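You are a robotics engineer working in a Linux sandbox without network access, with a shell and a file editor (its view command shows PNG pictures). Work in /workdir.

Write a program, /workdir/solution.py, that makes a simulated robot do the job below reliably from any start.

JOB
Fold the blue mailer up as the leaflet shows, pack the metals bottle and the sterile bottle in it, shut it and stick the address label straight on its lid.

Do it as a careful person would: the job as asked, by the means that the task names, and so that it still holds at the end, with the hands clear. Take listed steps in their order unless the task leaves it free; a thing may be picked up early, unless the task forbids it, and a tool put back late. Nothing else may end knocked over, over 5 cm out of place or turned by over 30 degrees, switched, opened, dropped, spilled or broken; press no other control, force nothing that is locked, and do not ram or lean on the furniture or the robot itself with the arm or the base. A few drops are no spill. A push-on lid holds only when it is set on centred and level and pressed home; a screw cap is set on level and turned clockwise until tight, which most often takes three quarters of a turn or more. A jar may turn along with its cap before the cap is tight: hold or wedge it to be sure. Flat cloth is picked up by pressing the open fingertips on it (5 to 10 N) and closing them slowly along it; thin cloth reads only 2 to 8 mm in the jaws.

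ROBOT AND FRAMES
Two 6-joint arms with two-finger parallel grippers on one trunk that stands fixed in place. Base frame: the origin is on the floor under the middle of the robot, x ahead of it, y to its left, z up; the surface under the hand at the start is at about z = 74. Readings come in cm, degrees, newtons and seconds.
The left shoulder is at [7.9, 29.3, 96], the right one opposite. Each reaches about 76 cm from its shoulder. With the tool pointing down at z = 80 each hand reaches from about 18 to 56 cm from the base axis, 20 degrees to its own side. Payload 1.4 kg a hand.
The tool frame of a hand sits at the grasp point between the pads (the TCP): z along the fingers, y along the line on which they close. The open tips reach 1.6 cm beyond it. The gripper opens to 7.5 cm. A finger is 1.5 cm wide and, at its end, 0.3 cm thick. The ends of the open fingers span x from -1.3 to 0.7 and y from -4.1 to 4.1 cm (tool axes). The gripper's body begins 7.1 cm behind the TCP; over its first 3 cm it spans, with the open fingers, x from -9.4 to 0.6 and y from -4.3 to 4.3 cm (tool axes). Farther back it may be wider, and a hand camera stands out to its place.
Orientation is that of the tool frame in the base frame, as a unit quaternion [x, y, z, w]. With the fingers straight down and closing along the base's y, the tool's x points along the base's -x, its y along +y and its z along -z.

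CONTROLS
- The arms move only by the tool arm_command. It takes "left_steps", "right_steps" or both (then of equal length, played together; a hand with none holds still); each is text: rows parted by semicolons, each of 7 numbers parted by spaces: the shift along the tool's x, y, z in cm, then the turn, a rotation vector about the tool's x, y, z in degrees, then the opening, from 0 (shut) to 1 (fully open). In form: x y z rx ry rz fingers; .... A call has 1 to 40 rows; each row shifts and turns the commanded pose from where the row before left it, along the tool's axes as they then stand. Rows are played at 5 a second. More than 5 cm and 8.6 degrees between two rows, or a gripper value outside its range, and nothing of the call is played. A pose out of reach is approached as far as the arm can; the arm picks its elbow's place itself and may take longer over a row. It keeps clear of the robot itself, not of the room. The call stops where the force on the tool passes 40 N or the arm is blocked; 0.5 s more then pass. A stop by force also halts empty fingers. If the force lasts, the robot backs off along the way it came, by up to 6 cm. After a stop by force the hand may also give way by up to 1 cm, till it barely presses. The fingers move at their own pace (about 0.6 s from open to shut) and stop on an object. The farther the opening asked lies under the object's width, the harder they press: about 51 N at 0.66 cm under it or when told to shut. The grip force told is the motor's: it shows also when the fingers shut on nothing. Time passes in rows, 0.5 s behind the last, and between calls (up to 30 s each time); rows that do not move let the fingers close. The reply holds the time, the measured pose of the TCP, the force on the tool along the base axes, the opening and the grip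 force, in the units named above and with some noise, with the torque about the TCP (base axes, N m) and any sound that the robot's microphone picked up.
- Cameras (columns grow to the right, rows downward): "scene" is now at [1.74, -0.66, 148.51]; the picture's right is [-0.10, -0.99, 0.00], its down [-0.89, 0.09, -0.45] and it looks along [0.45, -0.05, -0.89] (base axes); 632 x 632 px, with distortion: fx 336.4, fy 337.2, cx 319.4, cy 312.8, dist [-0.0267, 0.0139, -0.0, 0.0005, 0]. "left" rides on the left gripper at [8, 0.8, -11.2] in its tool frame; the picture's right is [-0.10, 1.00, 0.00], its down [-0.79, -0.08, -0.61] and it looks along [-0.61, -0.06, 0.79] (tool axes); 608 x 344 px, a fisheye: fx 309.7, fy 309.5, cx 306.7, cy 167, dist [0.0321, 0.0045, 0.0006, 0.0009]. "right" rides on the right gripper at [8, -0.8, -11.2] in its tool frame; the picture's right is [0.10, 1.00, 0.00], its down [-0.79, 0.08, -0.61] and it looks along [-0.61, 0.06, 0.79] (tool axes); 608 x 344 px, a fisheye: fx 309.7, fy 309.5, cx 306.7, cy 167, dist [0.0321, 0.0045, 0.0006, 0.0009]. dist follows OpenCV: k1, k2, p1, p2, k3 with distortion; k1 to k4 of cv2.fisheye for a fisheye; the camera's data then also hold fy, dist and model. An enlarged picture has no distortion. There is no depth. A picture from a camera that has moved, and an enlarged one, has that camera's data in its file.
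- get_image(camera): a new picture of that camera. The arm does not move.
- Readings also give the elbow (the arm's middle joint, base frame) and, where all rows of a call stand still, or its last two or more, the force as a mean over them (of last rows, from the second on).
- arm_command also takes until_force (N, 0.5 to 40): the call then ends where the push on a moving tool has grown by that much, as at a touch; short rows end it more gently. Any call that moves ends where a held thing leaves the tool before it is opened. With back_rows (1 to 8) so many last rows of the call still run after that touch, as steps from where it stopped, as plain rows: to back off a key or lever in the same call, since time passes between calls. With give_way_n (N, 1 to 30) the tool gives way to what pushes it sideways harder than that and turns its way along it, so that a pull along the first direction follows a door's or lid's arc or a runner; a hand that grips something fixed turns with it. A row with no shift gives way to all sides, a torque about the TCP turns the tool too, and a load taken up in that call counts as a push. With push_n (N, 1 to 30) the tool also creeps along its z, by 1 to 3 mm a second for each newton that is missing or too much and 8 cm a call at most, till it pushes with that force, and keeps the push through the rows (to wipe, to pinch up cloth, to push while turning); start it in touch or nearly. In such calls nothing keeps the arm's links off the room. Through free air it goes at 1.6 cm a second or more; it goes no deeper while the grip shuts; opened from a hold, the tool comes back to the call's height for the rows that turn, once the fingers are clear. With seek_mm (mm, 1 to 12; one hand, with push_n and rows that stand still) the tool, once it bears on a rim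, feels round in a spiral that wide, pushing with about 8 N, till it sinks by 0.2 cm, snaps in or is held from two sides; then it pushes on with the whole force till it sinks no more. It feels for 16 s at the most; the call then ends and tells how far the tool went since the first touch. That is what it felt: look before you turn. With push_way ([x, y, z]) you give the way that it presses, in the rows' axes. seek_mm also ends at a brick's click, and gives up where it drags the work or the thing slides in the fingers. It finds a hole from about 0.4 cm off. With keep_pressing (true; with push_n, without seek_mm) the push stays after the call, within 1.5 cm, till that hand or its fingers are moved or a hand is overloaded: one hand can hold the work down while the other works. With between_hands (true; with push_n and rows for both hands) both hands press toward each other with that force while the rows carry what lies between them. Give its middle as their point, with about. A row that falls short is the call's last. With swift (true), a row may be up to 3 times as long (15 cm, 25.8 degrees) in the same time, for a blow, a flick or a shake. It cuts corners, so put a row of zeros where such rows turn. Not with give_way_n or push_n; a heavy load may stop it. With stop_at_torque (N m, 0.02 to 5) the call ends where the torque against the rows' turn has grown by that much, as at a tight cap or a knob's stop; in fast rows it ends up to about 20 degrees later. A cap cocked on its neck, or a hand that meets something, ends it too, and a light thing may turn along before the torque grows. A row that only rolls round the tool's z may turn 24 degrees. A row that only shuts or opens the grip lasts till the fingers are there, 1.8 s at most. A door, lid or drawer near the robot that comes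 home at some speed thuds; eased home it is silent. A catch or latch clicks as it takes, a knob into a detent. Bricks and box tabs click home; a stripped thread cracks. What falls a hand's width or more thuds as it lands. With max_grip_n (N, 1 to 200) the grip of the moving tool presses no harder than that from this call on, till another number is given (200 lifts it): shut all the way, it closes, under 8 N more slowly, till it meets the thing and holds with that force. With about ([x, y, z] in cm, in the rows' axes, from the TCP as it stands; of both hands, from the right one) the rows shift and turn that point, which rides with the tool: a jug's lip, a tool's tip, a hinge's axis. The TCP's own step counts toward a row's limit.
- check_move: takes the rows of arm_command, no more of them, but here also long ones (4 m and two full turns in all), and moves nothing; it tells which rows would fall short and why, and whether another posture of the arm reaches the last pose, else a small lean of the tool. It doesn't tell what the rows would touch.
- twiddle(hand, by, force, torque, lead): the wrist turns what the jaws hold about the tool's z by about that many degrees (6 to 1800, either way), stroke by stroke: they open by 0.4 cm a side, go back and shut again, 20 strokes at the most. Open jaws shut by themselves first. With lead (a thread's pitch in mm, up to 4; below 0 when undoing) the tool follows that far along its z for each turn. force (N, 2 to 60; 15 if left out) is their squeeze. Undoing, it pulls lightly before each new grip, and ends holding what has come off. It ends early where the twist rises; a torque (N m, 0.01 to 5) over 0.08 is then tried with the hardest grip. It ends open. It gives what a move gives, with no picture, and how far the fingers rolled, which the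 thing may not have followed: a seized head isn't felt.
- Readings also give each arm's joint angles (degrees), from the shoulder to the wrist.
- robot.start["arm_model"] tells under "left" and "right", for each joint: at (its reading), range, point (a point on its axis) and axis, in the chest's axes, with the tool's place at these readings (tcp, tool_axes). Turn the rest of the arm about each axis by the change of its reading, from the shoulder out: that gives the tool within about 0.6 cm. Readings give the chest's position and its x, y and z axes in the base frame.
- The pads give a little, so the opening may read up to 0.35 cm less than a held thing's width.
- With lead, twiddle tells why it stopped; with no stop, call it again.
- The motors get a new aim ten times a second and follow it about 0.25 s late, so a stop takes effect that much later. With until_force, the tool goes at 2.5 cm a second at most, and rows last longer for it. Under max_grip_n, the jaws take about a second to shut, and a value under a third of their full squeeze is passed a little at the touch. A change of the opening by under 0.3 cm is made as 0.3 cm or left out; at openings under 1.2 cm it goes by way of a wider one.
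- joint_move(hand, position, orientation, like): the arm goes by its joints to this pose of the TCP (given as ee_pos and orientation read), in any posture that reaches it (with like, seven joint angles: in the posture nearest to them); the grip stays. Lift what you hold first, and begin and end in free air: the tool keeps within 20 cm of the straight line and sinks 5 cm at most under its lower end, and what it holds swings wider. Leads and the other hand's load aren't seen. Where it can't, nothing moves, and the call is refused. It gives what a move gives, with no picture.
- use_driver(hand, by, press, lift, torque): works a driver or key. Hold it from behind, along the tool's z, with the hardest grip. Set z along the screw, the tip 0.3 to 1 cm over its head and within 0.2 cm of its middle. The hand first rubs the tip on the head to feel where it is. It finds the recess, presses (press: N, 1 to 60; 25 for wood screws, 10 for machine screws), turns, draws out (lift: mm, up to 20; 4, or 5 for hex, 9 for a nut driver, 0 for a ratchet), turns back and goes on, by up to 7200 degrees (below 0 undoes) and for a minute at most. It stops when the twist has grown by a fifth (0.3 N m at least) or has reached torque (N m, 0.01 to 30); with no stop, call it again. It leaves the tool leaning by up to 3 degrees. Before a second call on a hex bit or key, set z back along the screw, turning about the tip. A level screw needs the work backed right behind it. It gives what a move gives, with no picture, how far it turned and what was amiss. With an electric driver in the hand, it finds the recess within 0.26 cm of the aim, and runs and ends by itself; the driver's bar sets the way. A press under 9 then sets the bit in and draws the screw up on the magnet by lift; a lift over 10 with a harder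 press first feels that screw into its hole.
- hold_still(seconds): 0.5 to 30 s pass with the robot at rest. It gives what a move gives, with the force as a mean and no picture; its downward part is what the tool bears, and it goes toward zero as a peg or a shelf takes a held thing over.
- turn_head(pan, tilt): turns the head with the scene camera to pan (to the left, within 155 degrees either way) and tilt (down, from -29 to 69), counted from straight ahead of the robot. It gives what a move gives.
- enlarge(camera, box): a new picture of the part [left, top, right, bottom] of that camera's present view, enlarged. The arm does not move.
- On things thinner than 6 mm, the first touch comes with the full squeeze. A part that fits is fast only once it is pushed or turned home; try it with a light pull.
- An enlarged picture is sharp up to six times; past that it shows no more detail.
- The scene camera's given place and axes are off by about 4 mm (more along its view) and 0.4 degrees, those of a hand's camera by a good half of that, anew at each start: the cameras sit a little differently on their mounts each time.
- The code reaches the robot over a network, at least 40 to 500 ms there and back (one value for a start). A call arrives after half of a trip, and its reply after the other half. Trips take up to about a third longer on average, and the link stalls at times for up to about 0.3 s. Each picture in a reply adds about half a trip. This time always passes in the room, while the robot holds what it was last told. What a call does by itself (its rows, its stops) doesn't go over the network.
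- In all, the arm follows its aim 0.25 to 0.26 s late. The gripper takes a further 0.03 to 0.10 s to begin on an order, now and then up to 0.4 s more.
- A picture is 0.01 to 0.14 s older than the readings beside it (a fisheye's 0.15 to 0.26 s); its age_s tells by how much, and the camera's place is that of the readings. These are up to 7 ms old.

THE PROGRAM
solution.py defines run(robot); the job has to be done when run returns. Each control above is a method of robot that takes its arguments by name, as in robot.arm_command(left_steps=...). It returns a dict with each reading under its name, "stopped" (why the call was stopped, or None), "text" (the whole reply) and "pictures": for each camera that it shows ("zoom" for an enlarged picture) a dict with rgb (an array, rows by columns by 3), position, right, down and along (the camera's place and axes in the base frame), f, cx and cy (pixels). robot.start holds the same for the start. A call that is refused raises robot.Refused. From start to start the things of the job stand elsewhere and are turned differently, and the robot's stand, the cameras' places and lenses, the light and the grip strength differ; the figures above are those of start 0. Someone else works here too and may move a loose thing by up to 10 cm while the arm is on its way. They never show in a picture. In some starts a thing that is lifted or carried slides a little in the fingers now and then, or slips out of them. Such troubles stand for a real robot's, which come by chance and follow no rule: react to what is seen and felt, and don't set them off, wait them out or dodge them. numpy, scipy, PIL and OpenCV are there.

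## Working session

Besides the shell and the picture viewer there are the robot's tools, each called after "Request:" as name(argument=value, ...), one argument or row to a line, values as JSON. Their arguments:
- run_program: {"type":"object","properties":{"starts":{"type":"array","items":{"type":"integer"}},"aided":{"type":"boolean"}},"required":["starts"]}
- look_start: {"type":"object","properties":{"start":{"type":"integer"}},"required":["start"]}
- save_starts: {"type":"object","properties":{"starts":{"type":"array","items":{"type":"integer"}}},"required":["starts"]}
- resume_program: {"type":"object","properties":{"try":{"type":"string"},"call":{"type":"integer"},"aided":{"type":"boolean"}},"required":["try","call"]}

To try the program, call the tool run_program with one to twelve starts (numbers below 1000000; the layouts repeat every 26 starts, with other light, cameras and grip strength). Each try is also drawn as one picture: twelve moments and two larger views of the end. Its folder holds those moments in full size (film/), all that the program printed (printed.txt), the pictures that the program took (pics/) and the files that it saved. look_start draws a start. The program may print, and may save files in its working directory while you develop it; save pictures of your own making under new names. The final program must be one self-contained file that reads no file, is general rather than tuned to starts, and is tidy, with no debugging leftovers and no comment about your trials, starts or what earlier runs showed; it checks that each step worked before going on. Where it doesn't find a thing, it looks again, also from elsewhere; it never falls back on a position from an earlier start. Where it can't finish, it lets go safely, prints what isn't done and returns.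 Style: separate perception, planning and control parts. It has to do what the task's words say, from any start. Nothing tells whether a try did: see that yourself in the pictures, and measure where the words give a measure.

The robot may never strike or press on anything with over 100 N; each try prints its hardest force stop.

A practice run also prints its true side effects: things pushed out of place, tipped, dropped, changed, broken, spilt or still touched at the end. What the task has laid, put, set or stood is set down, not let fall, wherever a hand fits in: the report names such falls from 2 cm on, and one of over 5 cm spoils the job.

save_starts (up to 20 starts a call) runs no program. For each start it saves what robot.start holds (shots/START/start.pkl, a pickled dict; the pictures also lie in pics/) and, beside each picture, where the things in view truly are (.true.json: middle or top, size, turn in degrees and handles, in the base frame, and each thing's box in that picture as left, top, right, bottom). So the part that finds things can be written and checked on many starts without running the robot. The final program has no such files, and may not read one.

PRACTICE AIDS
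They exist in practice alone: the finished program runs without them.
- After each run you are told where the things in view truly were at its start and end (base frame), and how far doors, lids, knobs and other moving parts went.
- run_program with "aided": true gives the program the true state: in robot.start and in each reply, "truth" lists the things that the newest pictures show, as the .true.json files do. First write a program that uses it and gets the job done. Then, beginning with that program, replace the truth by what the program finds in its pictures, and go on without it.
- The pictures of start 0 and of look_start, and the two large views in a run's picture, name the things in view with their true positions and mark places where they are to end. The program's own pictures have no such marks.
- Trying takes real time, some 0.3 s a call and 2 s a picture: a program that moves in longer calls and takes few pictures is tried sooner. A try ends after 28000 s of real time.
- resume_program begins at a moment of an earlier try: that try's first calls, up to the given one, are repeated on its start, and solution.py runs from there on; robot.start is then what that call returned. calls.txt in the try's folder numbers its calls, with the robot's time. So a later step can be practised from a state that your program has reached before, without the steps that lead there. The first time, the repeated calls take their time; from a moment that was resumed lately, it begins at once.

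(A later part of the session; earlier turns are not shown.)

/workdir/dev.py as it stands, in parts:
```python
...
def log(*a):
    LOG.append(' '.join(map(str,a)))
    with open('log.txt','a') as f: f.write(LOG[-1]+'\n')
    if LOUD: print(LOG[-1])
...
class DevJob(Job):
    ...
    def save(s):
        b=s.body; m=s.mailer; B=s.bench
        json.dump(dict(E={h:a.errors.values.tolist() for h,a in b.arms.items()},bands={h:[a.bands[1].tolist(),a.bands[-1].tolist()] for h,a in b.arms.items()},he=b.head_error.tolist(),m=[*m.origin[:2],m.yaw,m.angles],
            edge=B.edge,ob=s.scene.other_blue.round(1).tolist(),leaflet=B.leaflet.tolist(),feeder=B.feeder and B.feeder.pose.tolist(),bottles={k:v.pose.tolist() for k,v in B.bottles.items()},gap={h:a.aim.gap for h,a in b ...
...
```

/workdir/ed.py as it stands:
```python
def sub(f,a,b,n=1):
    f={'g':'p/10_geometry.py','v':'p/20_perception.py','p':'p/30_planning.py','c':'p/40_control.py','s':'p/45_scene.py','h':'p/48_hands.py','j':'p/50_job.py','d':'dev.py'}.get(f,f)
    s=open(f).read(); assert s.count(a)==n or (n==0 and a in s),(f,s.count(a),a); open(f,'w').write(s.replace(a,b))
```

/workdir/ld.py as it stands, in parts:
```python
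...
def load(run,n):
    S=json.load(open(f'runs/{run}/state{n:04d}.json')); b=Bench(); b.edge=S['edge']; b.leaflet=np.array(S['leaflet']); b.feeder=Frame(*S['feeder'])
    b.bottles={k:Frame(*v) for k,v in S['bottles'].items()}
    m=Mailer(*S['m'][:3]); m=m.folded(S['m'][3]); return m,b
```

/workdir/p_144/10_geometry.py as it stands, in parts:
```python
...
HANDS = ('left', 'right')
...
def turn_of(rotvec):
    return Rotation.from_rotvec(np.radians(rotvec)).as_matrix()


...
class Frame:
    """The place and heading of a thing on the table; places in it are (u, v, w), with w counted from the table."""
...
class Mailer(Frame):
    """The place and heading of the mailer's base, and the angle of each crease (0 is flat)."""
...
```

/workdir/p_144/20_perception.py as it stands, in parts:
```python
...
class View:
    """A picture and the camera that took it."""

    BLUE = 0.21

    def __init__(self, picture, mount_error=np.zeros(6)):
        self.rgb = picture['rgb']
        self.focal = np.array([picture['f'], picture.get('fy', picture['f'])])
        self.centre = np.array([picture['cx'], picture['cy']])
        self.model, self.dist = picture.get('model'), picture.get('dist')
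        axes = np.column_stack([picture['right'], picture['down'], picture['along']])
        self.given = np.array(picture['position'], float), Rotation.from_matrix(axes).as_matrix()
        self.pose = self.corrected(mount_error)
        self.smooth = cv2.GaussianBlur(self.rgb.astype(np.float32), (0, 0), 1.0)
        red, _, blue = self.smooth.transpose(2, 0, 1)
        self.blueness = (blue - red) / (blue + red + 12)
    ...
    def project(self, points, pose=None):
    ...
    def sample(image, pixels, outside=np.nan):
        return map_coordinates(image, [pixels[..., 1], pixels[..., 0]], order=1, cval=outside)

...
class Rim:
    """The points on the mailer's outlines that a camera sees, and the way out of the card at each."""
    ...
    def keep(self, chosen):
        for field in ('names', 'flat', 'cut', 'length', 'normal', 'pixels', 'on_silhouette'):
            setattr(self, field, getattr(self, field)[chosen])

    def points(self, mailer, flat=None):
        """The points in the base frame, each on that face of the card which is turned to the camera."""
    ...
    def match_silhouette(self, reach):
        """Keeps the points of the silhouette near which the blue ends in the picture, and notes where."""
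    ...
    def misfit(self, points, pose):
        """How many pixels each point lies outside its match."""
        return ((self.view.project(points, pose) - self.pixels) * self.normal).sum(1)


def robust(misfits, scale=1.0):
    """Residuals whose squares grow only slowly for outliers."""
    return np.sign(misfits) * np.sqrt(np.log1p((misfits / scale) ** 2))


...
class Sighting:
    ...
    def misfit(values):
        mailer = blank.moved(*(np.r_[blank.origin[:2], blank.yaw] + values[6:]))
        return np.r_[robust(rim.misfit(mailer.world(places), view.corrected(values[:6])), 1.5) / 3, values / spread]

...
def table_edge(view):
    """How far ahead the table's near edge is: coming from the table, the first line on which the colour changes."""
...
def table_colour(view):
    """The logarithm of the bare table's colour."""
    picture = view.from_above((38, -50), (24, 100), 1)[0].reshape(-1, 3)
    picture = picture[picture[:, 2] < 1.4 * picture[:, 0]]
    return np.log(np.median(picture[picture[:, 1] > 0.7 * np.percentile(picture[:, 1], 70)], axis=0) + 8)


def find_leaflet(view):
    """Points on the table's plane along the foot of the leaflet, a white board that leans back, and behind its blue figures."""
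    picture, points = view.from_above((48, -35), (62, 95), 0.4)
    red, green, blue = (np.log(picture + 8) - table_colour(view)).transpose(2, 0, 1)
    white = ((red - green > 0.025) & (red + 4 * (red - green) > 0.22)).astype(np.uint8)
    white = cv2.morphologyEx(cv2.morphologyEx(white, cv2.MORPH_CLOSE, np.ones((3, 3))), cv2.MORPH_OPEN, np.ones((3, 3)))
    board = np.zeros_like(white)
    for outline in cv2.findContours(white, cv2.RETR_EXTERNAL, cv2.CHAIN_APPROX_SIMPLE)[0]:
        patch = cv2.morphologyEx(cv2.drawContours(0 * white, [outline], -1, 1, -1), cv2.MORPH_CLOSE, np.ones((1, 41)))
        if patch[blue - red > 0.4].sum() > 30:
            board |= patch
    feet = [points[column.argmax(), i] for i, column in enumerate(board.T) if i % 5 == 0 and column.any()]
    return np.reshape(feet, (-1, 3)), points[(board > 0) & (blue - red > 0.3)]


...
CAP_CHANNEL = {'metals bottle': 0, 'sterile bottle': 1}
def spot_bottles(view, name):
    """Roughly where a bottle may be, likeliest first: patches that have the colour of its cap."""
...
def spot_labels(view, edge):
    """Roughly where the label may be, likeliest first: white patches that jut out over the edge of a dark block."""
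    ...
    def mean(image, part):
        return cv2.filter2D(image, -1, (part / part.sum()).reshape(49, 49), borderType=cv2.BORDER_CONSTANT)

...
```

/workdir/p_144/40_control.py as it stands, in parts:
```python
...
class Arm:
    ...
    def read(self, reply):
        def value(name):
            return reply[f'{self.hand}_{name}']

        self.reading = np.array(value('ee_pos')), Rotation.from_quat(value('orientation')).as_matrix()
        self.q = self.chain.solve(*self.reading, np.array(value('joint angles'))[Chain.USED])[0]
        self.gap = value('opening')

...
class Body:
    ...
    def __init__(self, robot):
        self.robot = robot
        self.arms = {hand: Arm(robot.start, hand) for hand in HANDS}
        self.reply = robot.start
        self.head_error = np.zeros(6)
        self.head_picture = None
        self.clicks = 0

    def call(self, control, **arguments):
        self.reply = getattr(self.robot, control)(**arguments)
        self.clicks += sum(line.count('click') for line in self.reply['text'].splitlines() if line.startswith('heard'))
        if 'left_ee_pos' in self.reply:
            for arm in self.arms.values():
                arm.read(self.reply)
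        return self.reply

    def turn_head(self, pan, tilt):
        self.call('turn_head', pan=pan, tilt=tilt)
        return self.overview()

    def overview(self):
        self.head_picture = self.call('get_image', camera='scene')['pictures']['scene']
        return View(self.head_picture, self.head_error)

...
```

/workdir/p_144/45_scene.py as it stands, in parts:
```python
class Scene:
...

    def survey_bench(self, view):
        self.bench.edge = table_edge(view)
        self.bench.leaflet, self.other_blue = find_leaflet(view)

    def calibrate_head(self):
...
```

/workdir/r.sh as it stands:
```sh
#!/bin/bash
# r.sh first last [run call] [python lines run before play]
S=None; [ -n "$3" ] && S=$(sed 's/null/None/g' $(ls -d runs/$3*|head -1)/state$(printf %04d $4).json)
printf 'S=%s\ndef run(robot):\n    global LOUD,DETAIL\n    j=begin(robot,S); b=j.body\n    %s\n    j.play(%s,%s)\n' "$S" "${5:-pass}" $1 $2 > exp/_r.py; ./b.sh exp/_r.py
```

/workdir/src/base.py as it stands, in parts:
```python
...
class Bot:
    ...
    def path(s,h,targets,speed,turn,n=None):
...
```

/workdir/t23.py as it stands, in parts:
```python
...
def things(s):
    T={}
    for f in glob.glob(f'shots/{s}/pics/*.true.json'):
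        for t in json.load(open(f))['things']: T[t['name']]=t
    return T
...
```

View /workdir/v.png

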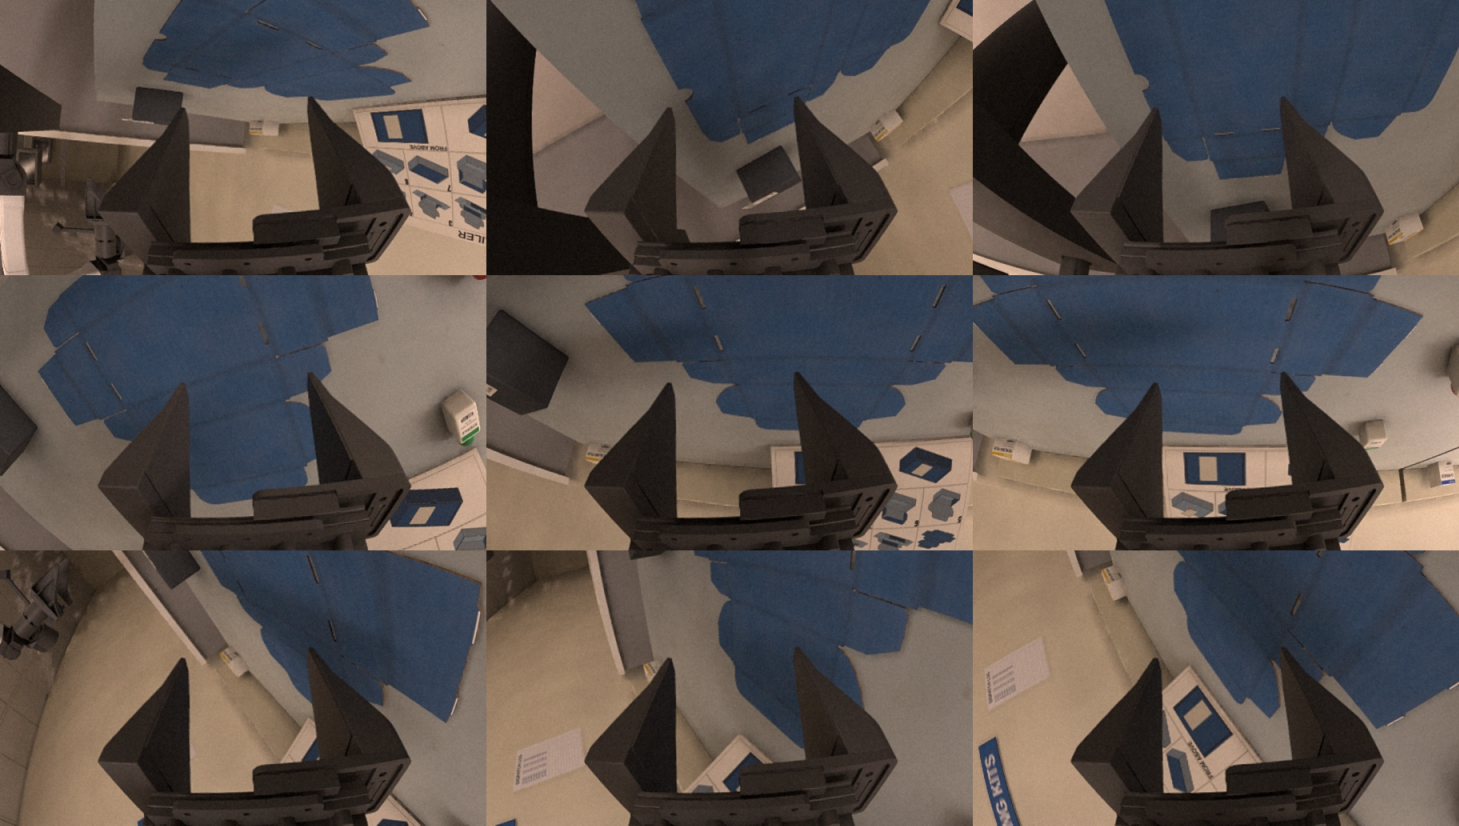

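```bash
cd /workdir && cat off.py ld.py; cat runs/144_start238/pics/039_left.json | head -c 600; echo; cat > t80.py <<'P'
exec(open('off.py').read())
import json,glob,sys
def pic(f):
    d=json.load(open(f[:-4]+'.json')); d['rgb']=cv2.imread(f)[:,:,::-1].copy(); return d
run='runs/144_start238'
S=json.load(open(run+'/state0061.json')); blank=Mailer(*S['m'])
for f in sorted(glob.glob(run+'/pics/*_left.png'))[1:10]:
    v=View(pic(f)); position,axes=v.given
    def pose(change): return position + change[:3], axes @ turn_of(change[3:])
    rim = Rim(v, blank, (position, axes)); rim.keep(rim.on_silhouette); points = rim.points(blank)
    blue = cv2.GaussianBlur((v.blueness > View.BLUE).astype(np.float32), (0, 0), 4)
    def contrast(change):
        pixels = v.project(points, pose(change))
        return np.nansum(View.sample(blue, pixels - 6 * rim.normal) - View.sample(blue, pixels + 6 * rim.normal))
    change = max((np.array([0, 0, 0, *turn]) for turn in itertools.product(range(-9, 10), range(-9, 10), (-5, 0, 5))), key=contrast)
    out=[change[3:].copy(), len(points)]
    for reach in (16, 10, 6, 3):
        rim = Rim(v, blank, pose(change)); share = rim.match_silhouette(reach); points = rim.points(blank)
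        change = least_squares(lambda c: np.r_[robust(rim.misfit(points, pose(c)), reach / 4), c / (1, 1, 1, 6, 6, 6)], change).x
        out.append('%.2f'%share)
    b=v.blueness
    print(f[-12:],out,change.round(1),len(points),'%.2f'%np.median(np.abs(rim.misfit(points, pose(change)))),'card',np.percentile(b[b>0.1],(10,50,90)).round(2))
P
python3 t80.py
```

```text
import glob,pickle,time
exec(''.join(open(f).read() for f in sorted(glob.glob('p/[0-9]*.py'))))
np.set_printoptions(precision=1,suppress=True,linewidth=170)
ST=pickle.load(open('shots/20/start.pkl','rb')); CH={h:Chain(ST,h) for h in HANDS}
import json
def mtrue(s):
    T={}
    for f in glob.glob(f'shots/{s}/pics/*.true.json'):
        for t in json.load(open(f))['things']: T[t['name'][12:]]=t
    loc={'back wall':(0,7.82),'front wall':(0,-7.74),'lid':(0,15.5),'tuck flap':(0,22.86)}
    for n,g in(('left',-1),('right',1)):
        for k,(u,v) in {'back ear':(11.63,7.65),'front ear':(11.63,-7.64),'inner wall':(17.51,0),'outer wall':(12.08,0),'wall top':(14.83,0),'lid wing':(10.6,15.68)}.items(): loc[n+' '+k]=(g*u,v)
    ks=[k for k in loc if k in T and T[k]['name'].startswith('blue')]
    A=np.array([loc[k] for k in ks]); B=np.array([T[k]['centre'][:2] for k in ks]); a=(A-A.mean(0))@[1,1j]; b=(B-B.mean(0))@[1,1j]
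    yaw=np.degrees(np.angle((b*a.conj()).sum())); M=rot(Z,yaw); return Mailer(*(B.mean(0)-M[:2,:2]@A.mean(0)),yaw)
def pic(f):
    d=json.load(open(f[:-4]+'.json')); d['rgb']=cv2.imread(f)[:,:,::-1].copy(); return d
def draw(v,m,pose=None,w=None):
    im=(255*(v.rgb[:,:,::-1]/255.)**.7).astype(np.uint8).copy(); r=Rim(v,m,pose)
    for p,s,c in zip(r.pixels,r.on_silhouette,r.cut): cv2.circle(im,tuple((p*16).astype(int).tolist()),16,(0,255,0) if s else (0,0,255) if c else (0,200,200),-1,cv2.LINE_AA,4)
    return im if w is None else cv2.resize(im,(w,im.shape[0]*w//im.shape[1]),interpolation=cv2.INTER_AREA)
def sheet(ims,cols,f='v/s.png'):
    h=max(i.shape[0] for i in ims); ims=[np.pad(i,((0,h-i.shape[0]),(0,0),(0,0))) for i in ims]; ims+=[0*ims[0]]*(-len(ims)%cols)
    cv2.imwrite(f,np.vstack([np.hstack(ims[i:i+cols]) for i in range(0,len(ims),cols)]))
exec(open('off.py').read())
def load(run,n):
    S=json.load(open(f'runs/{run}/state{n:04d}.json')); b=Bench(); b.edge=S['edge']; b.leaflet=np.array(S['leaflet']); b.feeder=Frame(*S['feeder'])
    b.bottles={k:Frame(*v) for k,v in S['bottles'].items()}
    m=Mailer(*S['m'][:3]); m=m.folded(S['m'][3]); return m,b
{"position": [27.18, 25.99, 84.39], "right": [0.8117, 0.5762, -0.0947], "down": [0.1148, 0.0015, 0.9934], "along": [0.5726, -0.8172, -0.0649], "f": 309.7, "cx": 306.7, "cy": 167.0, "fy": 309.5, "dist": [0.0321, 0.0045, 0.0006, 0.0009], "model": "fisheye", "age_s": 0.246}
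039_left.png [array([-6, -9,  0]), 234, '0.00', '0.01', '0.02', '0.02'] [-0.3  0.3 -0.5 -2.2 -1.  -0.7] 4 0.12 card [0.2 0.2 0.2]
043_left.png [array([-7, -2,  0]), 158, '0.05', '0.19', '0.21', '0.22'] [-0.6  0.6 -0.3 -2.  -1.6  0.2] 34 0.08 card [0.2 0.2 0.2]
047_left.png [array([-2, -3,  0]), 164, '0.19', '0.20', '0.22', '0.22'] [-0.6  0.4 -0.6 -2.  -1.5 -0.1] 34 0.11 card [0.2 0.2 0.2]
051_left.png [array([ 0, -2, -5]), 202, '0.05', '0.05', '0.07', '0.07'] [-0.7  1.  -0.2 -0.6 -3.3 -1.1] 14 0.09 card [0.2 0.2 0.2]
055_left.png [array([2, 0, 0]), 165, '0.15', '0.17', '0.19', '0.18'] [-1.2  0.3 -0.6  0.8 -1.2  0.1] 32 0.11 card [0.2 0.2 0.2]
058_left.png [array([-8, -9,  5]), 189, '0.01', '0.08', '0.08', '0.10'] [-0.8 -0.1 -0.3  1.1 -1.5  0.1] 20 0.10 card [0.2 0.2 0.2]
062_left.png [array([-1, -9,  0]), 182, '0.01', '0.01', '0.00', '0.00'] [ 0.  0.  0.  0. -0.  0.] 0 nan card [0.2 0.2 0.2]
066_left.png [array([ 1, -7, -5]), 143, '0.02', '0.09', '0.06', '0.09'] [-0.1  0.3  0.1 -0.3 -2.4 -0.3] 12 0.15 card [0.2 0.2 0.2]
069_left.png [array([ 0, -1,  0]), 132, '0.18', '0.17', '0.18', '0.18'] [-1.7  1.1  0.1  1.2 -2.9  0.1] 26 0.11 card [0.2 0.2 0.2]
numpy/_core/fromnumeric.py:3860: RuntimeWarning: Mean of empty slice.
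  return _methods._mean(a, axis=axis, dtype=dtype,
numpy/_core/_methods.py:144: RuntimeWarning: invalid value encountered in scalar divide
  ret = ret.dtype.type(ret / rcount)
```

```bash
cd /workdir && grep -n "BLUE\|blueness" p/*.py | cut -c1-150; cat > t81.py <<'P'
exec(open('off.py').read())
np.set_printoptions(precision=2)
import os
def stats(v):
    b=v.blueness; L=np.log(v.smooth+8)
    top=np.percentile(b,97); card=b>top-0.08
    ring=(cv2.dilate(card.astype(np.uint8),np.ones((25,25)))>0)&(cv2.dilate((b>top-0.15).astype(np.uint8),np.ones((9,9)))==0)
    return np.median(b[card]),np.median(b[ring]),np.median(v.smooth[card],0),np.median(v.smooth[ring],0)
rows=[]
for d in sorted(glob.glob('runs/1[1-4]*_start*')):
    out=[]
    for cam in ('left','right','zoom'):
        fs=sorted(glob.glob(f'{d}/pics/*_{cam}.png'))
        fs=[f for f in fs if '000_' not in f]
        if cam=='zoom': fs=[f for f in fs if json.load(open(f[:-4]+'.json'))['f']<1100][:2]
        else: fs=fs[2:5]
        if len(fs)<2: break
        s=[stats(View(pic(f))) for f in fs]
        g=np.median(pic(fs[0])['rgb'][290:330,200:400].reshape(-1,3),0) if cam!='zoom' else np.zeros(3)
        out.append((np.median([x[0] for x in s]),np.median([x[1] for x in s]),s[0][2].round(),s[0][3].round(),g))
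    if len(out)==3 and os.path.exists(d+'/pics/000_left.png') and len(glob.glob(d+'/pics/*_left.png'))>8: rows.append((d,out))
seen=set()
for d,out in rows:
    k=d.split('start')[1]
    if k in seen: continue
    seen.add(k); print(d[5:],' | '.join('%.2f %.2f'%o[:2] for o in out),out[0][2],out[0][3],out[0][4])
P
python3 t81.py
```

```text
p/20_perception.py:10:    BLUE = 0.21
p/20_perception.py:22:        self.blueness = (blue - red) / (blue + red + 12)
p/20_perception.py:119:        blue, bright = (View.sample(image, lines) for image in (self.view.blueness, self.view.brightness))
p/20_perception.py:125:        found = ((peak > 0.08) & (blue[rows, best] > View.BLUE) & (blue[rows, best + 12] < View.BLUE)
p/20_perception.py:154:        self.clear = np.ones(view.blueness.shape, np.uint8)
p/20_perception.py:164:        blue = cv2.morphologyEx((self.view.blueness > View.BLUE).astype(np.uint8), cv2.MORPH_OPEN, np.ones((3, 3)))
p/20_perception.py:267:    weights = np.where(view.blueness > View.BLUE, 1, -1)
p/20_perception.py:311:        blue = cv2.GaussianBlur((self.view.blueness > View.BLUE).astype(np.float32), (0, 0), 4)
p/20_perception.py:362:    bare = (colour[..., 2] - colour[..., 0] < View.BLUE) & (picture.min(2) > 0)
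116_start4 0.33 0.02 | 0.31 -0.00 | 0.29 -0.04 [43. 65. 93.] [ 98. 104. 104.] [45. 45. 44.]
116_start7 0.33 0.02 | 0.32 -0.00 | 0.31 -0.02 [44. 69. 95.] [ 92. 100.  96.] [45. 46. 44.]
117_start0 0.36 0.05 | 0.32 0.00 | 0.33 0.00 [36. 57. 86.] [79. 87. 90.] [35. 37. 38.]
117_start13 0.35 0.03 | 0.31 -0.01 | 0.33 0.02 [40. 61. 87.] [109. 117. 117.] [29. 30. 30.]
120_start1 0.37 0.06 | 0.38 0.07 | 0.36 0.04 [ 55.  87. 128.] [131. 146. 148.] [58. 61. 63.]
120_start12 0.28 -0.04 | 0.32 -0.02 | 0.31 -0.01 [40. 58. 76.] [88. 90. 81.] [42. 40. 35.]
120_start9 0.33 0.01 | 0.33 0.01 | 0.31 -0.01 [39. 60. 84.] [ 96. 101.  99.] [36. 37. 36.]
124_start11 0.33 0.02 | 0.34 0.02 | 0.34 0.02 [ 48.  73. 103.] [102. 108. 107.] [49. 49. 48.]
124_start2 0.36 0.05 | 0.37 0.06 | 0.34 0.02 [34. 53. 81.] [74. 80. 83.] [36. 37. 38.]
124_start24 0.29 -0.03 | 0.30 -0.02 | 0.30 -0.03 [ 55.  78. 106.] [129. 130. 121.] [56. 53. 48.]
124_start6 0.35 0.04 | 0.32 0.01 | 0.30 -0.02 [ 53.  81. 118.] [123. 133. 138.] [53. 54. 56.]
127_start107 0.35 0.04 | 0.35 0.04 | 0.35 0.04 [43. 66. 95.] [106. 115. 115.] [44. 46. 46.]
127_start108 0.35 0.04 | 0.30 -0.02 | 0.31 -0.02 [32. 53. 77.] [72. 80. 79.] [32. 35. 34.]
127_start109 0.33 0.01 | 0.36 0.04 | 0.36 0.03 [ 48.  71. 102.] [133. 138. 137.] [34. 34. 34.]
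127_start111 0.32 -0.01 | 0.33 0.01 | 0.33 0.00 [33. 51. 71.] [74. 76. 73.] [31. 30. 28.]
127_start112 0.34 0.02 | 0.34 0.03 | 0.31 -0.02 [39. 59. 85.] [89. 94. 94.] [43. 44. 43.]
127_start114 0.33 0.01 | 0.33 0.01 | 0.37 0.05 [41. 62. 87.] [88. 93. 90.] [39. 39. 37.]
127_start117 0.39 0.08 | 0.36 0.05 | 0.37 0.06 [40. 65. 97.] [115. 129. 135.] [25. 28. 29.]
127_start118 0.34 0.03 | 0.36 0.04 | 0.36 0.05 [33. 53. 77.] [68. 73. 74.] [34. 35. 35.]
130_start119 0.32 -0.00 | 0.35 0.03 | 0.35 0.03 [37. 56. 79.] [82. 86. 82.] [40.  39.  37.5]
130_start120 0.31 -0.01 | 0.28 -0.03 | 0.27 -0.06 [49. 74. 99.] [101. 107. 100.] [43. 44. 40.]
130_start121 0.29 -0.03 | 0.29 -0.03 | 0.31 -0.00 [42. 59. 79.] [118. 117. 109.] [45. 43. 40.]
130_start122 0.34 0.03 | 0.28 -0.04 | 0.34 0.02 [38. 60. 86.] [73. 79. 78.] [38. 39. 39.]
130_start123 0.32 -0.00 | 0.33 0.01 | 0.33 0.02 [37. 56. 78.] [79. 81. 78.] [34. 33. 31.]
130_start124 0.31 -0.01 | 0.30 -0.02 | 0.29 -0.02 [ 52.  76. 104.] [124. 128. 123.] [55. 53. 50.]
130_start125 0.36 0.05 | 0.36 0.04 | 0.35 0.04 [43. 67. 99.] [100. 110. 114.] [44. 46. 48.]
130_start126 0.30 -0.02 | 0.31 -0.01 | 0.29 -0.03 [ 54.  80. 106.] [110. 116. 109.] [49. 49. 45.]
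130_start127 0.35 0.04 | 0.34 0.03 | 0.32 -0.02 [ 54.  83. 119.] [117. 127. 125.] [53. 56. 56.]
130_start129 0.28 -0.03 | 0.31 -0.00 | 0.33 -0.00 [47. 67. 91.] [97. 97. 92.] [48. 45. 42.]
130_start133 0.35 0.04 | 0.33 0.02 | 0.32 -0.01 [36. 57. 83.] [80. 88. 89.] [36. 38. 38.]
130_start144 0.32 0.01 | 0.31 -0.01 | 0.30 -0.01 [45. 68. 96.] [88. 93. 92.] [48. 48. 47.]
131_start208 0.33 0.02 | 0.35 0.04 | 0.32 0.01 [ 50.  75. 106.] [100. 106. 104.] [45. 46. 45.]
131_start209 0.33 0.02 | 0.34 0.02 | 0.33 0.00 [37. 55. 80.] [89. 93. 92.] [38. 38. 37.]
131_start210 0.34 0.02 | 0.37 0.06 | 0.38 0.08 [ 47.  69. 100.] [137. 142. 140.] [29. 29. 30.]
131_start211 0.32 -0.01 | 0.33 0.00 | 0.33 0.01 [39. 60. 82.] [89. 93. 88.] [41. 41. 38.]
131_start212 0.29 -0.02 | 0.29 -0.03 | 0.30 -0.02 [ 59.  86. 114.] [120. 124. 115.] [61. 61. 56.]
131_start213 0.32 -0.01 | 0.32 0.01 | 0.29 -0.03 [50. 72. 97.] [133. 136. 129.] [35. 35. 33.]
131_start214 0.28 -0.04 | 0.34 0.02 | 0.29 -0.03 [46. 65. 87.] [108. 106.  99.] [40. 38. 35.]
131_start215 0.33 0.02 | 0.28 -0.03 | 0.34 0.01 [ 52.  78. 112.] [110. 115. 116.] [50. 50. 50.]
131_start216 0.31 -0.01 | 0.31 -0.01 | 0.30 -0.02 [43. 64. 87.] [91. 96. 90.] [37. 38. 34.]
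131_start217 0.34 0.03 | 0.33 0.01 | 0.34 0.02 [45. 69. 98.] [102. 110. 109.] [46. 47. 46.]
131_start218 0.32 0.01 | 0.31 -0.01 | 0.29 -0.03 [35. 54. 76.] [80. 84. 81.] [41. 41. 39.]
131_start219 0.31 -0.00 | 0.37 0.06 | 0.32 -0.01 [49. 69. 99.] [103. 103. 102.] [51. 48. 48.]
141_start220 0.34 0.02 | 0.32 0.00 | 0.33 0.01 [41. 61. 89.] [89. 92. 93.] [39. 38. 39.]
141_start221 0.34 0.03 | 0.31 -0.01 | 0.30 -0.01 [37. 56. 79.] [105. 113. 111.] [27. 28. 27.]
141_start222 0.32 0.00 | 0.28 -0.05 | 0.31 -0.01 [35. 53. 74.] [71. 76. 74.] [40. 40. 38.]
141_start223 0.31 -0.01 | 0.33 0.01 | 0.31 -0.02 [44. 67. 89.] [100. 104.  96.] [36. 37. 35.]
141_start224 0.32 0.01 | 0.34 0.01 | 0.34 0.02 [47. 70. 99.] [94. 97. 94.] [44. 43. 41.]
141_start225 0.33 0.00 | 0.33 0.01 | 0.31 -0.00 [30. 45. 65.] [85. 86. 83.] [32. 32. 31.]
141_start226 0.36 0.04 | 0.33 0.01 | 0.31 -0.02 [38. 61. 88.] [74. 82. 82.] [39. 41. 40.]
141_start227 0.34 0.03 | 0.24 -0.09 | 0.32 0.01 [ 48.  74. 105.] [100. 107. 106.] [49. 51. 50.]
141_start228 0.31 -0.00 | 0.31 0.00 | 0.30 -0.01 [ 49.  74. 100.] [112. 120. 114.] [52. 53. 49.]
141_start229 0.35 0.03 | 0.29 -0.03 | 0.34 0.03 [40. 63. 90.] [ 98. 106. 104.] [39. 40. 40.]
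141_start230 0.32 0.01 | 0.31 -0.01 | 0.30 -0.03 [39. 59. 83.] [78. 82. 81.] [35. 35. 35.]
141_start231 0.34 0.03 | 0.32 0.00 | 0.34 0.01 [42. 65. 93.] [87. 93. 92.] [46. 46. 46.]
144_start232 0.37 0.05 | 0.36 0.04 | 0.34 0.02 [ 44.  70. 104.] [108. 119. 122.] [42. 44. 44.]
144_start233 0.34 0.02 | 0.33 0.01 | 0.32 -0.01 [40. 63. 88.] [78. 86. 85.] [40. 42. 40.]
144_start234 0.34 0.03 | 0.31 -0.01 | 0.30 -0.02 [45. 69. 98.] [105. 112. 111.] [45. 46. 46.]
144_start235 0.31 -0.00 | 0.36 0.05 | 0.33 0.01 [44. 65. 90.] [95. 98. 95.] [49. 48. 45.]
144_start236 0.31 -0.01 | 0.33 0.01 | 0.30 -0.01 [47. 68. 92.] [133. 136. 127.] [30. 31. 28.]
144_start237 0.35 0.05 | 0.33 0.01 | 0.34 0.02 [ 44.  69. 100.] [ 92. 102. 102.] [27. 29. 29.]
144_start239 0.33 0.00 | 0.32 0.00 | 0.33 0.01 [35. 52. 73.] [97. 99. 96.] [25. 25. 24.]
144_start240 0.27 -0.05 | 0.30 -0.02 | 0.29 -0.04 [40. 58. 75.] [91. 91. 82.] [40. 38. 33.]
144_start241 0.34 0.03 | 0.33 0.00 | 0.33 0.01 [41. 64. 91.] [ 93. 100.  99.] [44. 45. 44.]
144_start242 0.37 0.06 | 0.36 0.05 | 0.37 0.04 [35. 57. 84.] [81. 92. 94.] [38. 41. 41.]
144_start243 0.31 -0.00 | 0.33 0.01 | 0.33 0.01 [49. 72. 99.] [101. 105. 102.] [50. 49. 48.]
numpy/_core/fromnumeric.py:3860: RuntimeWarning: Mean of empty slice.
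  return _methods._mean(a, axis=axis, dtype=dtype,
numpy/_core/_methods.py:144: RuntimeWarning: invalid value encountered in divide
  ret = ret.dtype.type(ret / rcount)
numpy/_core/_methods.py:136: RuntimeWarning: invalid value encountered in divide
  ret = um.true_divide(
```

```bash
cd /workdir && cat > t82.py <<'P'
exec(open('off.py').read())
import warnings; warnings.simplefilter('ignore')
np.set_printoptions(precision=3)
import os
def stats(v):
    b=v.blueness
    top=np.percentile(b,97); card=b>top-0.08
    ring=(cv2.dilate(card.astype(np.uint8),np.ones((25,25)))>0)&(cv2.dilate((b>top-0.15).astype(np.uint8),np.ones((9,9)))==0)
    L=np.log(v.smooth+8)
    return np.median(b[card]),np.median(b[ring]),np.median((L[...,1]-L[...,0])[ring])
seen=set(); R={c:[] for c in ('left','right','zoom')}; W={c:[] for c in R}
for d in sorted(glob.glob('runs/1[1-4]*_start*')):
    k=d.split('start')[1]
    if k in seen or len(glob.glob(d+'/pics/*_left.png'))<9 or not os.path.exists(d+'/pics/000_left.png'): continue
    seen.add(k)
    for cam in R:
        fs=[f for f in sorted(glob.glob(f'{d}/pics/*_{cam}.png')) if '000_' not in f]
        fs=[f for f in fs if json.load(open(f[:-4]+'.json'))['f']<1100][:2] if cam=='zoom' else fs[2:5]
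        if len(fs)<2: continue
        if cam=='zoom': w=np.exp(table_colour(View(pic(sorted(glob.glob(d+'/pics/*_scene.png'))[1]))))-8
        else: w=pic(f'{d}/pics/000_{cam}.png')['rgb'][300:335,230:380].reshape(-1,3).mean(0)
        w=w/w.mean(); W[cam].append(w)
        def bal(f):
            p=pic(f); p['rgb']=p['rgb']/w; return View(p)
        R[cam].append(np.r_[np.median([stats(View(pic(f))) for f in fs],0),np.median([stats(bal(f)) for f in fs],0),int(k)])
for c,r in R.items():
    r=np.array(r); print(c,len(r),'white',np.mean(W[c],0),np.std(W[c],0)); print(' mean',r.mean(0)[:6],'\n std ',r.std(0)[:6],'\n min ',r.min(0)[:6],'\n max ',r.max(0)[:6]); print(' ',r[r[:,0].argmin()])
P
python3 t82.py; grep -n "View(" p/*.py dev.py; grep -n "\.rgb" p/*.py
```

```text
left 68 white [1.015 1.009 0.976] [0.04  0.011 0.039]
 mean [0.328 0.012 0.045 0.344 0.031 0.05 ] 
 std  [0.029 0.031 0.034 0.008 0.011 0.009] 
 min  [ 0.21  -0.111 -0.115  0.314 -0.005  0.016] 
 max  [0.387 0.076 0.105 0.365 0.064 0.079]
  [  0.21   -0.111  -0.115   0.365   0.064   0.079 238.   ]
right 66 white [1.016 1.008 0.976] [0.039 0.01  0.038]
 mean [0.325 0.007 0.032 0.341 0.025 0.038] 
 std  [0.026 0.029 0.031 0.013 0.017 0.015] 
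 min  [ 0.236 -0.088 -0.086  0.308 -0.027 -0.017] 
 max  [0.384 0.073 0.103 0.372 0.057 0.066]
  [  0.236  -0.088  -0.086   0.343   0.035   0.06  227.   ]
zoom 68 white [0.978 1.025 0.997] [0.027 0.008 0.027]
 mean [ 0.323  0.002  0.031  0.316 -0.007 -0.011] 
 std  [0.023 0.026 0.03  0.004 0.005 0.01 ] 
 min  [ 0.272 -0.06  -0.021  0.304 -0.019 -0.029] 
 max  [0.382 0.076 0.115 0.325 0.004 0.007]
  [  0.272  -0.06   -0.021   0.315  -0.012  -0.02  120.   ]
p/40_control.py:134:        return View(self.head_picture, self.head_error)
p/40_control.py:138:        whole = View(self.head_picture, self.head_error)
p/40_control.py:143:        return View(reply['pictures']['zoom'], self.head_error)
p/40_control.py:148:        view, arm = View(self.call('get_image', camera=hand)['pictures'][hand]), self.arms[hand]
dev.py:127:        v=b.turn_head(0,62); s.scene.other_blue=np.reshape(S['ob'],(-1,3)) if 'ob' in S else find_leaflet(View(b.head_picture))[1]
p/20_perception.py:13:        self.rgb = picture['rgb']
p/20_perception.py:20:        self.smooth = cv2.GaussianBlur(self.rgb.astype(np.float32), (0, 0), 1.0)
p/20_perception.py:77:        inside = np.all((pixels > 3) & (pixels < np.array(view.rgb.shape[1::-1]) - 4), axis=1)
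p/40_control.py:139:        size = np.array(whole.rgb.shape[1::-1])
```

```bash
cd /workdir && cat > e145.py <<'E'
exec(open('ed.py').read())
sub('v','''    """A picture and the camera that took it."""

    BLUE = 0.21

    def __init__(self, picture, mount_error=np.zeros(6)):
        self.rgb = picture['rgb']
''','''    """A picture and the camera that took it; grey is the colour that this camera gives to grey things."""

    BLUE = 0.2

    def __init__(self, picture, grey=np.ones(3), mount_error=np.zeros(6)):
        self.rgb = picture['rgb'] * (grey.mean() / grey)
''')
sub('v','''def find_leaflet(view):''','''def head_grey(view):
    """The head camera's colour for grey, from the table, which is a little greener than that."""
    return (np.exp(table_colour(view)) - 8) / (0.98, 1.02, 1)


def hand_grey(picture):
    """A hand camera's colour for grey, from the gripper's body at the foot of its picture."""
    return picture['rgb'][300:335, 230:380].mean((0, 1)) + 1


def find_leaflet(view):''')
sub('c','''        self.head_error = np.zeros(6)
''','''        self.head_grey, self.head_error = np.ones(3), np.zeros(6)
''')
sub('c','''        return View(self.head_picture, self.head_error)

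    def zoom''','''        return self.head_view(self.head_picture)

    def head_view(self, picture):
        return View(picture, self.head_grey, self.head_error)

    def zoom''')
sub('c',"whole = View(self.head_picture, self.head_error)","whole = self.head_view(self.head_picture)")
sub('c',"return View(reply['pictures']['zoom'], self.head_error)","return self.head_view(reply['pictures']['zoom'])")
sub('c','''        view, arm = View(self.call('get_image', camera=hand)['pictures'][hand]), self.arms[hand]
''','''        picture, arm = self.call('get_image', camera=hand)['pictures'][hand], self.arms[hand]
        view = View(picture, hand_grey(picture))
''')
sub('s','''    def survey_bench(self, view):
''','''    def survey_bench(self, view):
        self.body.head_grey = head_grey(view)
        view = self.body.overview()
''')
sub('d',"v=b.turn_head(0,62); s.scene","v=b.turn_head(0,62); b.head_grey=np.array(S['hg']) if 'hg' in S else head_grey(v); s.scene")
sub('d',"he=b.head_error.tolist(),m=","hg=b.head_grey.tolist(),he=b.head_error.tolist(),m=")
E
python3 e145.py
cat > t83.py <<'P'
exec(open('off.py').read())
import warnings; warnings.simplefilter('ignore')
np.set_printoptions(precision=2)
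import os
from multiprocessing import Pool
def one(d):
    fs=sorted(glob.glob(d+'/pics/*_scene.png')); out=[]
    for bal in (0,1):
        g=head_grey(View(pic(fs[1]))) if bal else np.ones(3)
        v=View(pic(fs[1]),g); e=table_edge(v); feet,ob=find_leaflet(v); v=View(pic(fs[2]),g)
        b=[next(spot_bottles(v,n),Frame(0,0,0)).origin[:2] for n in CAP_CHANNEL]; l=next(spot_labels(v,e),Frame(0,0,0)).pose
        nb=[len(list(spot_bottles(v,n))) for n in CAP_CHANNEL]
        out.append(np.r_[e,len(feet),len(ob)/50,*b,l[:2],nb])
    hb=[]
    for cam in HANDS:
        for f in sorted(glob.glob(f'{d}/pics/*_{cam}.png'))[1:]:
            p=pic(f); b=View(p,hand_grey(p)).blueness; top=np.percentile(b,98)
            if top>0.15: hb.append(np.median(b[b>top-0.08]))
    return d,out,hb
ds={}
for d in sorted(glob.glob('runs/1[1-4]*_start*')):
    if len(glob.glob(d+'/pics/*_left.png'))>=9 and os.path.exists(d+'/pics/000_left.png') and len(glob.glob(d+'/pics/*_scene.png'))>2: ds.setdefault(d.split('start')[1],d)
H=[]
for d,(a,b),hb in Pool(8).map(one,list(ds.values())):
    H+=hb
    if np.abs(a-b).max()>1.5 or min(hb)<0.27: print(d[5:],a,'\n   ',b,'%.2f'%min(hb))
print(len(ds),np.percentile(H,(0,1,5,50,95,100)))
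P
python3 t83.py
```

```text
124_start11 [ 29.75  26.    20.22  44.    38.7   60.8   40.8   52.25 -17.     1.     1.  ] 
    [ 29.75  26.    20.3   44.    39.    60.8   40.8   52.25 -17.     1.     1.  ] 0.23
127_start112 [ 29.5   40.    16.02  68.    28.2   61.1   16.5   49.5  -34.     1.     1.  ] 
    [ 29.5   40.    15.96  68.3   28.2   61.1   16.5   49.5  -34.     1.     1.  ] 0.19
130_start126 [ 25.25  48.    16.98  46.4   41.4   54.8   40.2   49.25 -23.     1.     1.  ] 
    [ 25.25  48.    16.94  46.4   41.4   54.8   40.5   49.25 -23.     1.     1.  ] 0.24
130_start127 [ 30.    35.    17.74  57.2   33.3   52.1   40.8   49.5  -33.5    1.     1.  ] 
    [ 30.    35.    17.72  57.2   33.3   52.1   40.8   49.5  -33.5    1.     1.  ] 0.25
131_start219 [ 29.75  25.    17.14  44.3   39.9   61.1   41.7   52.25 -16.5    1.     1.  ] 
    [ 29.75  25.    17.12  44.3   39.9   61.1   42.    52.25 -16.5    1.     1.  ] 0.25
141_start229 [ 30.    39.    17.12  50.3   26.1   59.3    8.4   59.5  -35.5    1.     1.  ] 
    [ 30.   39.   17.2  50.3  26.1  59.3   8.4  59.5 -35.5   1.    1. ] 0.10
141_start230 [ 24.5  48.   16.5  45.8  42.6  54.2  41.4  48.  -22.5   1.    1. ] 
    [ 24.5   48.    16.36  45.8   42.3   54.2   41.4   48.   -22.5    1.     1.  ] 0.21
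141_start231 [ 29.5   35.    18.78  56.    32.4   50.9   39.9   48.5  -34.5    1.     1.  ] 
    [ 29.5  35.   18.8  56.   32.4  50.9  39.9  48.5 -34.5   1.    1. ] 0.26
144_start242 [ 29.25  40.    18.58  68.    28.2   60.8   16.5   49.25 -34.     1.     1.  ] 
    [ 29.25  40.    18.9   68.    28.2   60.8   16.5   49.25 -34.     1.     1.  ] 0.24
68 [0.1  0.31 0.32 0.34 0.43 0.47]
```

```bash
cd /workdir && ls p/ && wc -l p/*.py && cat full.sh && cat e145.py && cat t83.py
```

```text
10_geometry.py
20_perception.py
30_planning.py
40_control.py
45_scene.py
48_hands.py
50_job.py
   400 p/10_geometry.py
   504 p/20_perception.py
   810 p/30_planning.py
   262 p/40_control.py
    61 p/45_scene.py
   383 p/48_hands.py
   427 p/50_job.py
  2847 total
#!/bin/bash
./r.sh 0 9 "" "" "DETAIL=('raise_side','lock_side','push_round','pinch_wing','hold_lid','let_go_of_wing','let_go_of_lid','shut','carry','take_label','lay_label','rub_label','prise','slide','tow','pin','unpin','withdraw','travel','shift','bend_lid'); j.on=('',); b.joints=True"
exec(open('ed.py').read())
sub('v','''    """A picture and the camera that took it."""

    BLUE = 0.21

    def __init__(self, picture, mount_error=np.zeros(6)):
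        self.rgb = picture['rgb']
''','''    """A picture and the camera that took it; grey is the colour that this camera gives to grey things."""

    BLUE = 0.2

    def __init__(self, picture, grey=np.ones(3), mount_error=np.zeros(6)):
        self.rgb = picture['rgb'] * (grey.mean() / grey)
''')
sub('v','''def find_leaflet(view):''','''def head_grey(view):
    """The head camera's colour for grey, from the table, which is a little greener than that."""
    return (np.exp(table_colour(view)) - 8) / (0.98, 1.02, 1)


def hand_grey(picture):
    """A hand camera's colour for grey, from the gripper's body at the foot of its picture."""
    return picture['rgb'][300:335, 230:380].mean((0, 1)) + 1


def find_leaflet(view):''')
sub('c','''        self.head_error = np.zeros(6)
''','''        self.head_grey, self.head_error = np.ones(3), np.zeros(6)
''')
sub('c','''        return View(self.head_picture, self.head_error)

    def zoom''','''        return self.head_view(self.head_picture)

    def head_view(self, picture):
        return View(picture, self.head_grey, self.head_error)

    def zoom''')
sub('c',"whole = View(self.head_picture, self.head_error)","whole = self.head_view(self.head_picture)")
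sub('c',"return View(reply['pictures']['zoom'], self.head_error)","return self.head_view(reply['pictures']['zoom'])")
sub('c','''        view, arm = View(self.call('get_image', camera=hand)['pictures'][hand]), self.arms[hand]
''','''        picture, arm = self.call('get_image', camera=hand)['pictures'][hand], self.arms[hand]
        view = View(picture, hand_grey(picture))
''')
sub('s','''    def survey_bench(self, view):
''','''    def survey_bench(self, view):
        self.body.head_grey = head_grey(view)
        view = self.body.overview()
''')
sub('d',"v=b.turn_head(0,62); s.scene","v=b.turn_head(0,62); b.head_grey=np.array(S['hg']) if 'hg' in S else head_grey(v); s.scene")
sub('d',"he=b.head_error.tolist(),m=","hg=b.head_grey.tolist(),he=b.head_error.tolist(),m=")
exec(open('off.py').read())
import warnings; warnings.simplefilter('ignore')
np.set_printoptions(precision=2)
import os
from multiprocessing import Pool
def one(d):
    fs=sorted(glob.glob(d+'/pics/*_scene.png')); out=[]
    for bal in (0,1):
        g=head_grey(View(pic(fs[1]))) if bal else np.ones(3)
        v=View(pic(fs[1]),g); e=table_edge(v); feet,ob=find_leaflet(v); v=View(pic(fs[2]),g)
        b=[next(spot_bottles(v,n),Frame(0,0,0)).origin[:2] for n in CAP_CHANNEL]; l=next(spot_labels(v,e),Frame(0,0,0)).pose
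        nb=[len(list(spot_bottles(v,n))) for n in CAP_CHANNEL]
        out.append(np.r_[e,len(feet),len(ob)/50,*b,l[:2],nb])
    hb=[]
    for cam in HANDS:
        for f in sorted(glob.glob(f'{d}/pics/*_{cam}.png'))[1:]:
            p=pic(f); b=View(p,hand_grey(p)).blueness; top=np.percentile(b,98)
            if top>0.15: hb.append(np.median(b[b>top-0.08]))
    return d,out,hb
ds={}
for d in sorted(glob.glob('runs/1[1-4]*_start*')):
    if len(glob.glob(d+'/pics/*_left.png'))>=9 and os.path.exists(d+'/pics/000_left.png') and len(glob.glob(d+'/pics/*_scene.png'))>2: ds.setdefault(d.split('start')[1],d)
H=[]
for d,(a,b),hb in Pool(8).map(one,list(ds.values())):
    H+=hb
    if np.abs(a-b).max()>1.5 or min(hb)<0.27: print(d[5:],a,'\n   ',b,'%.2f'%min(hb))
print(len(ds),np.percentile(H,(0,1,5,50,95,100)))
```

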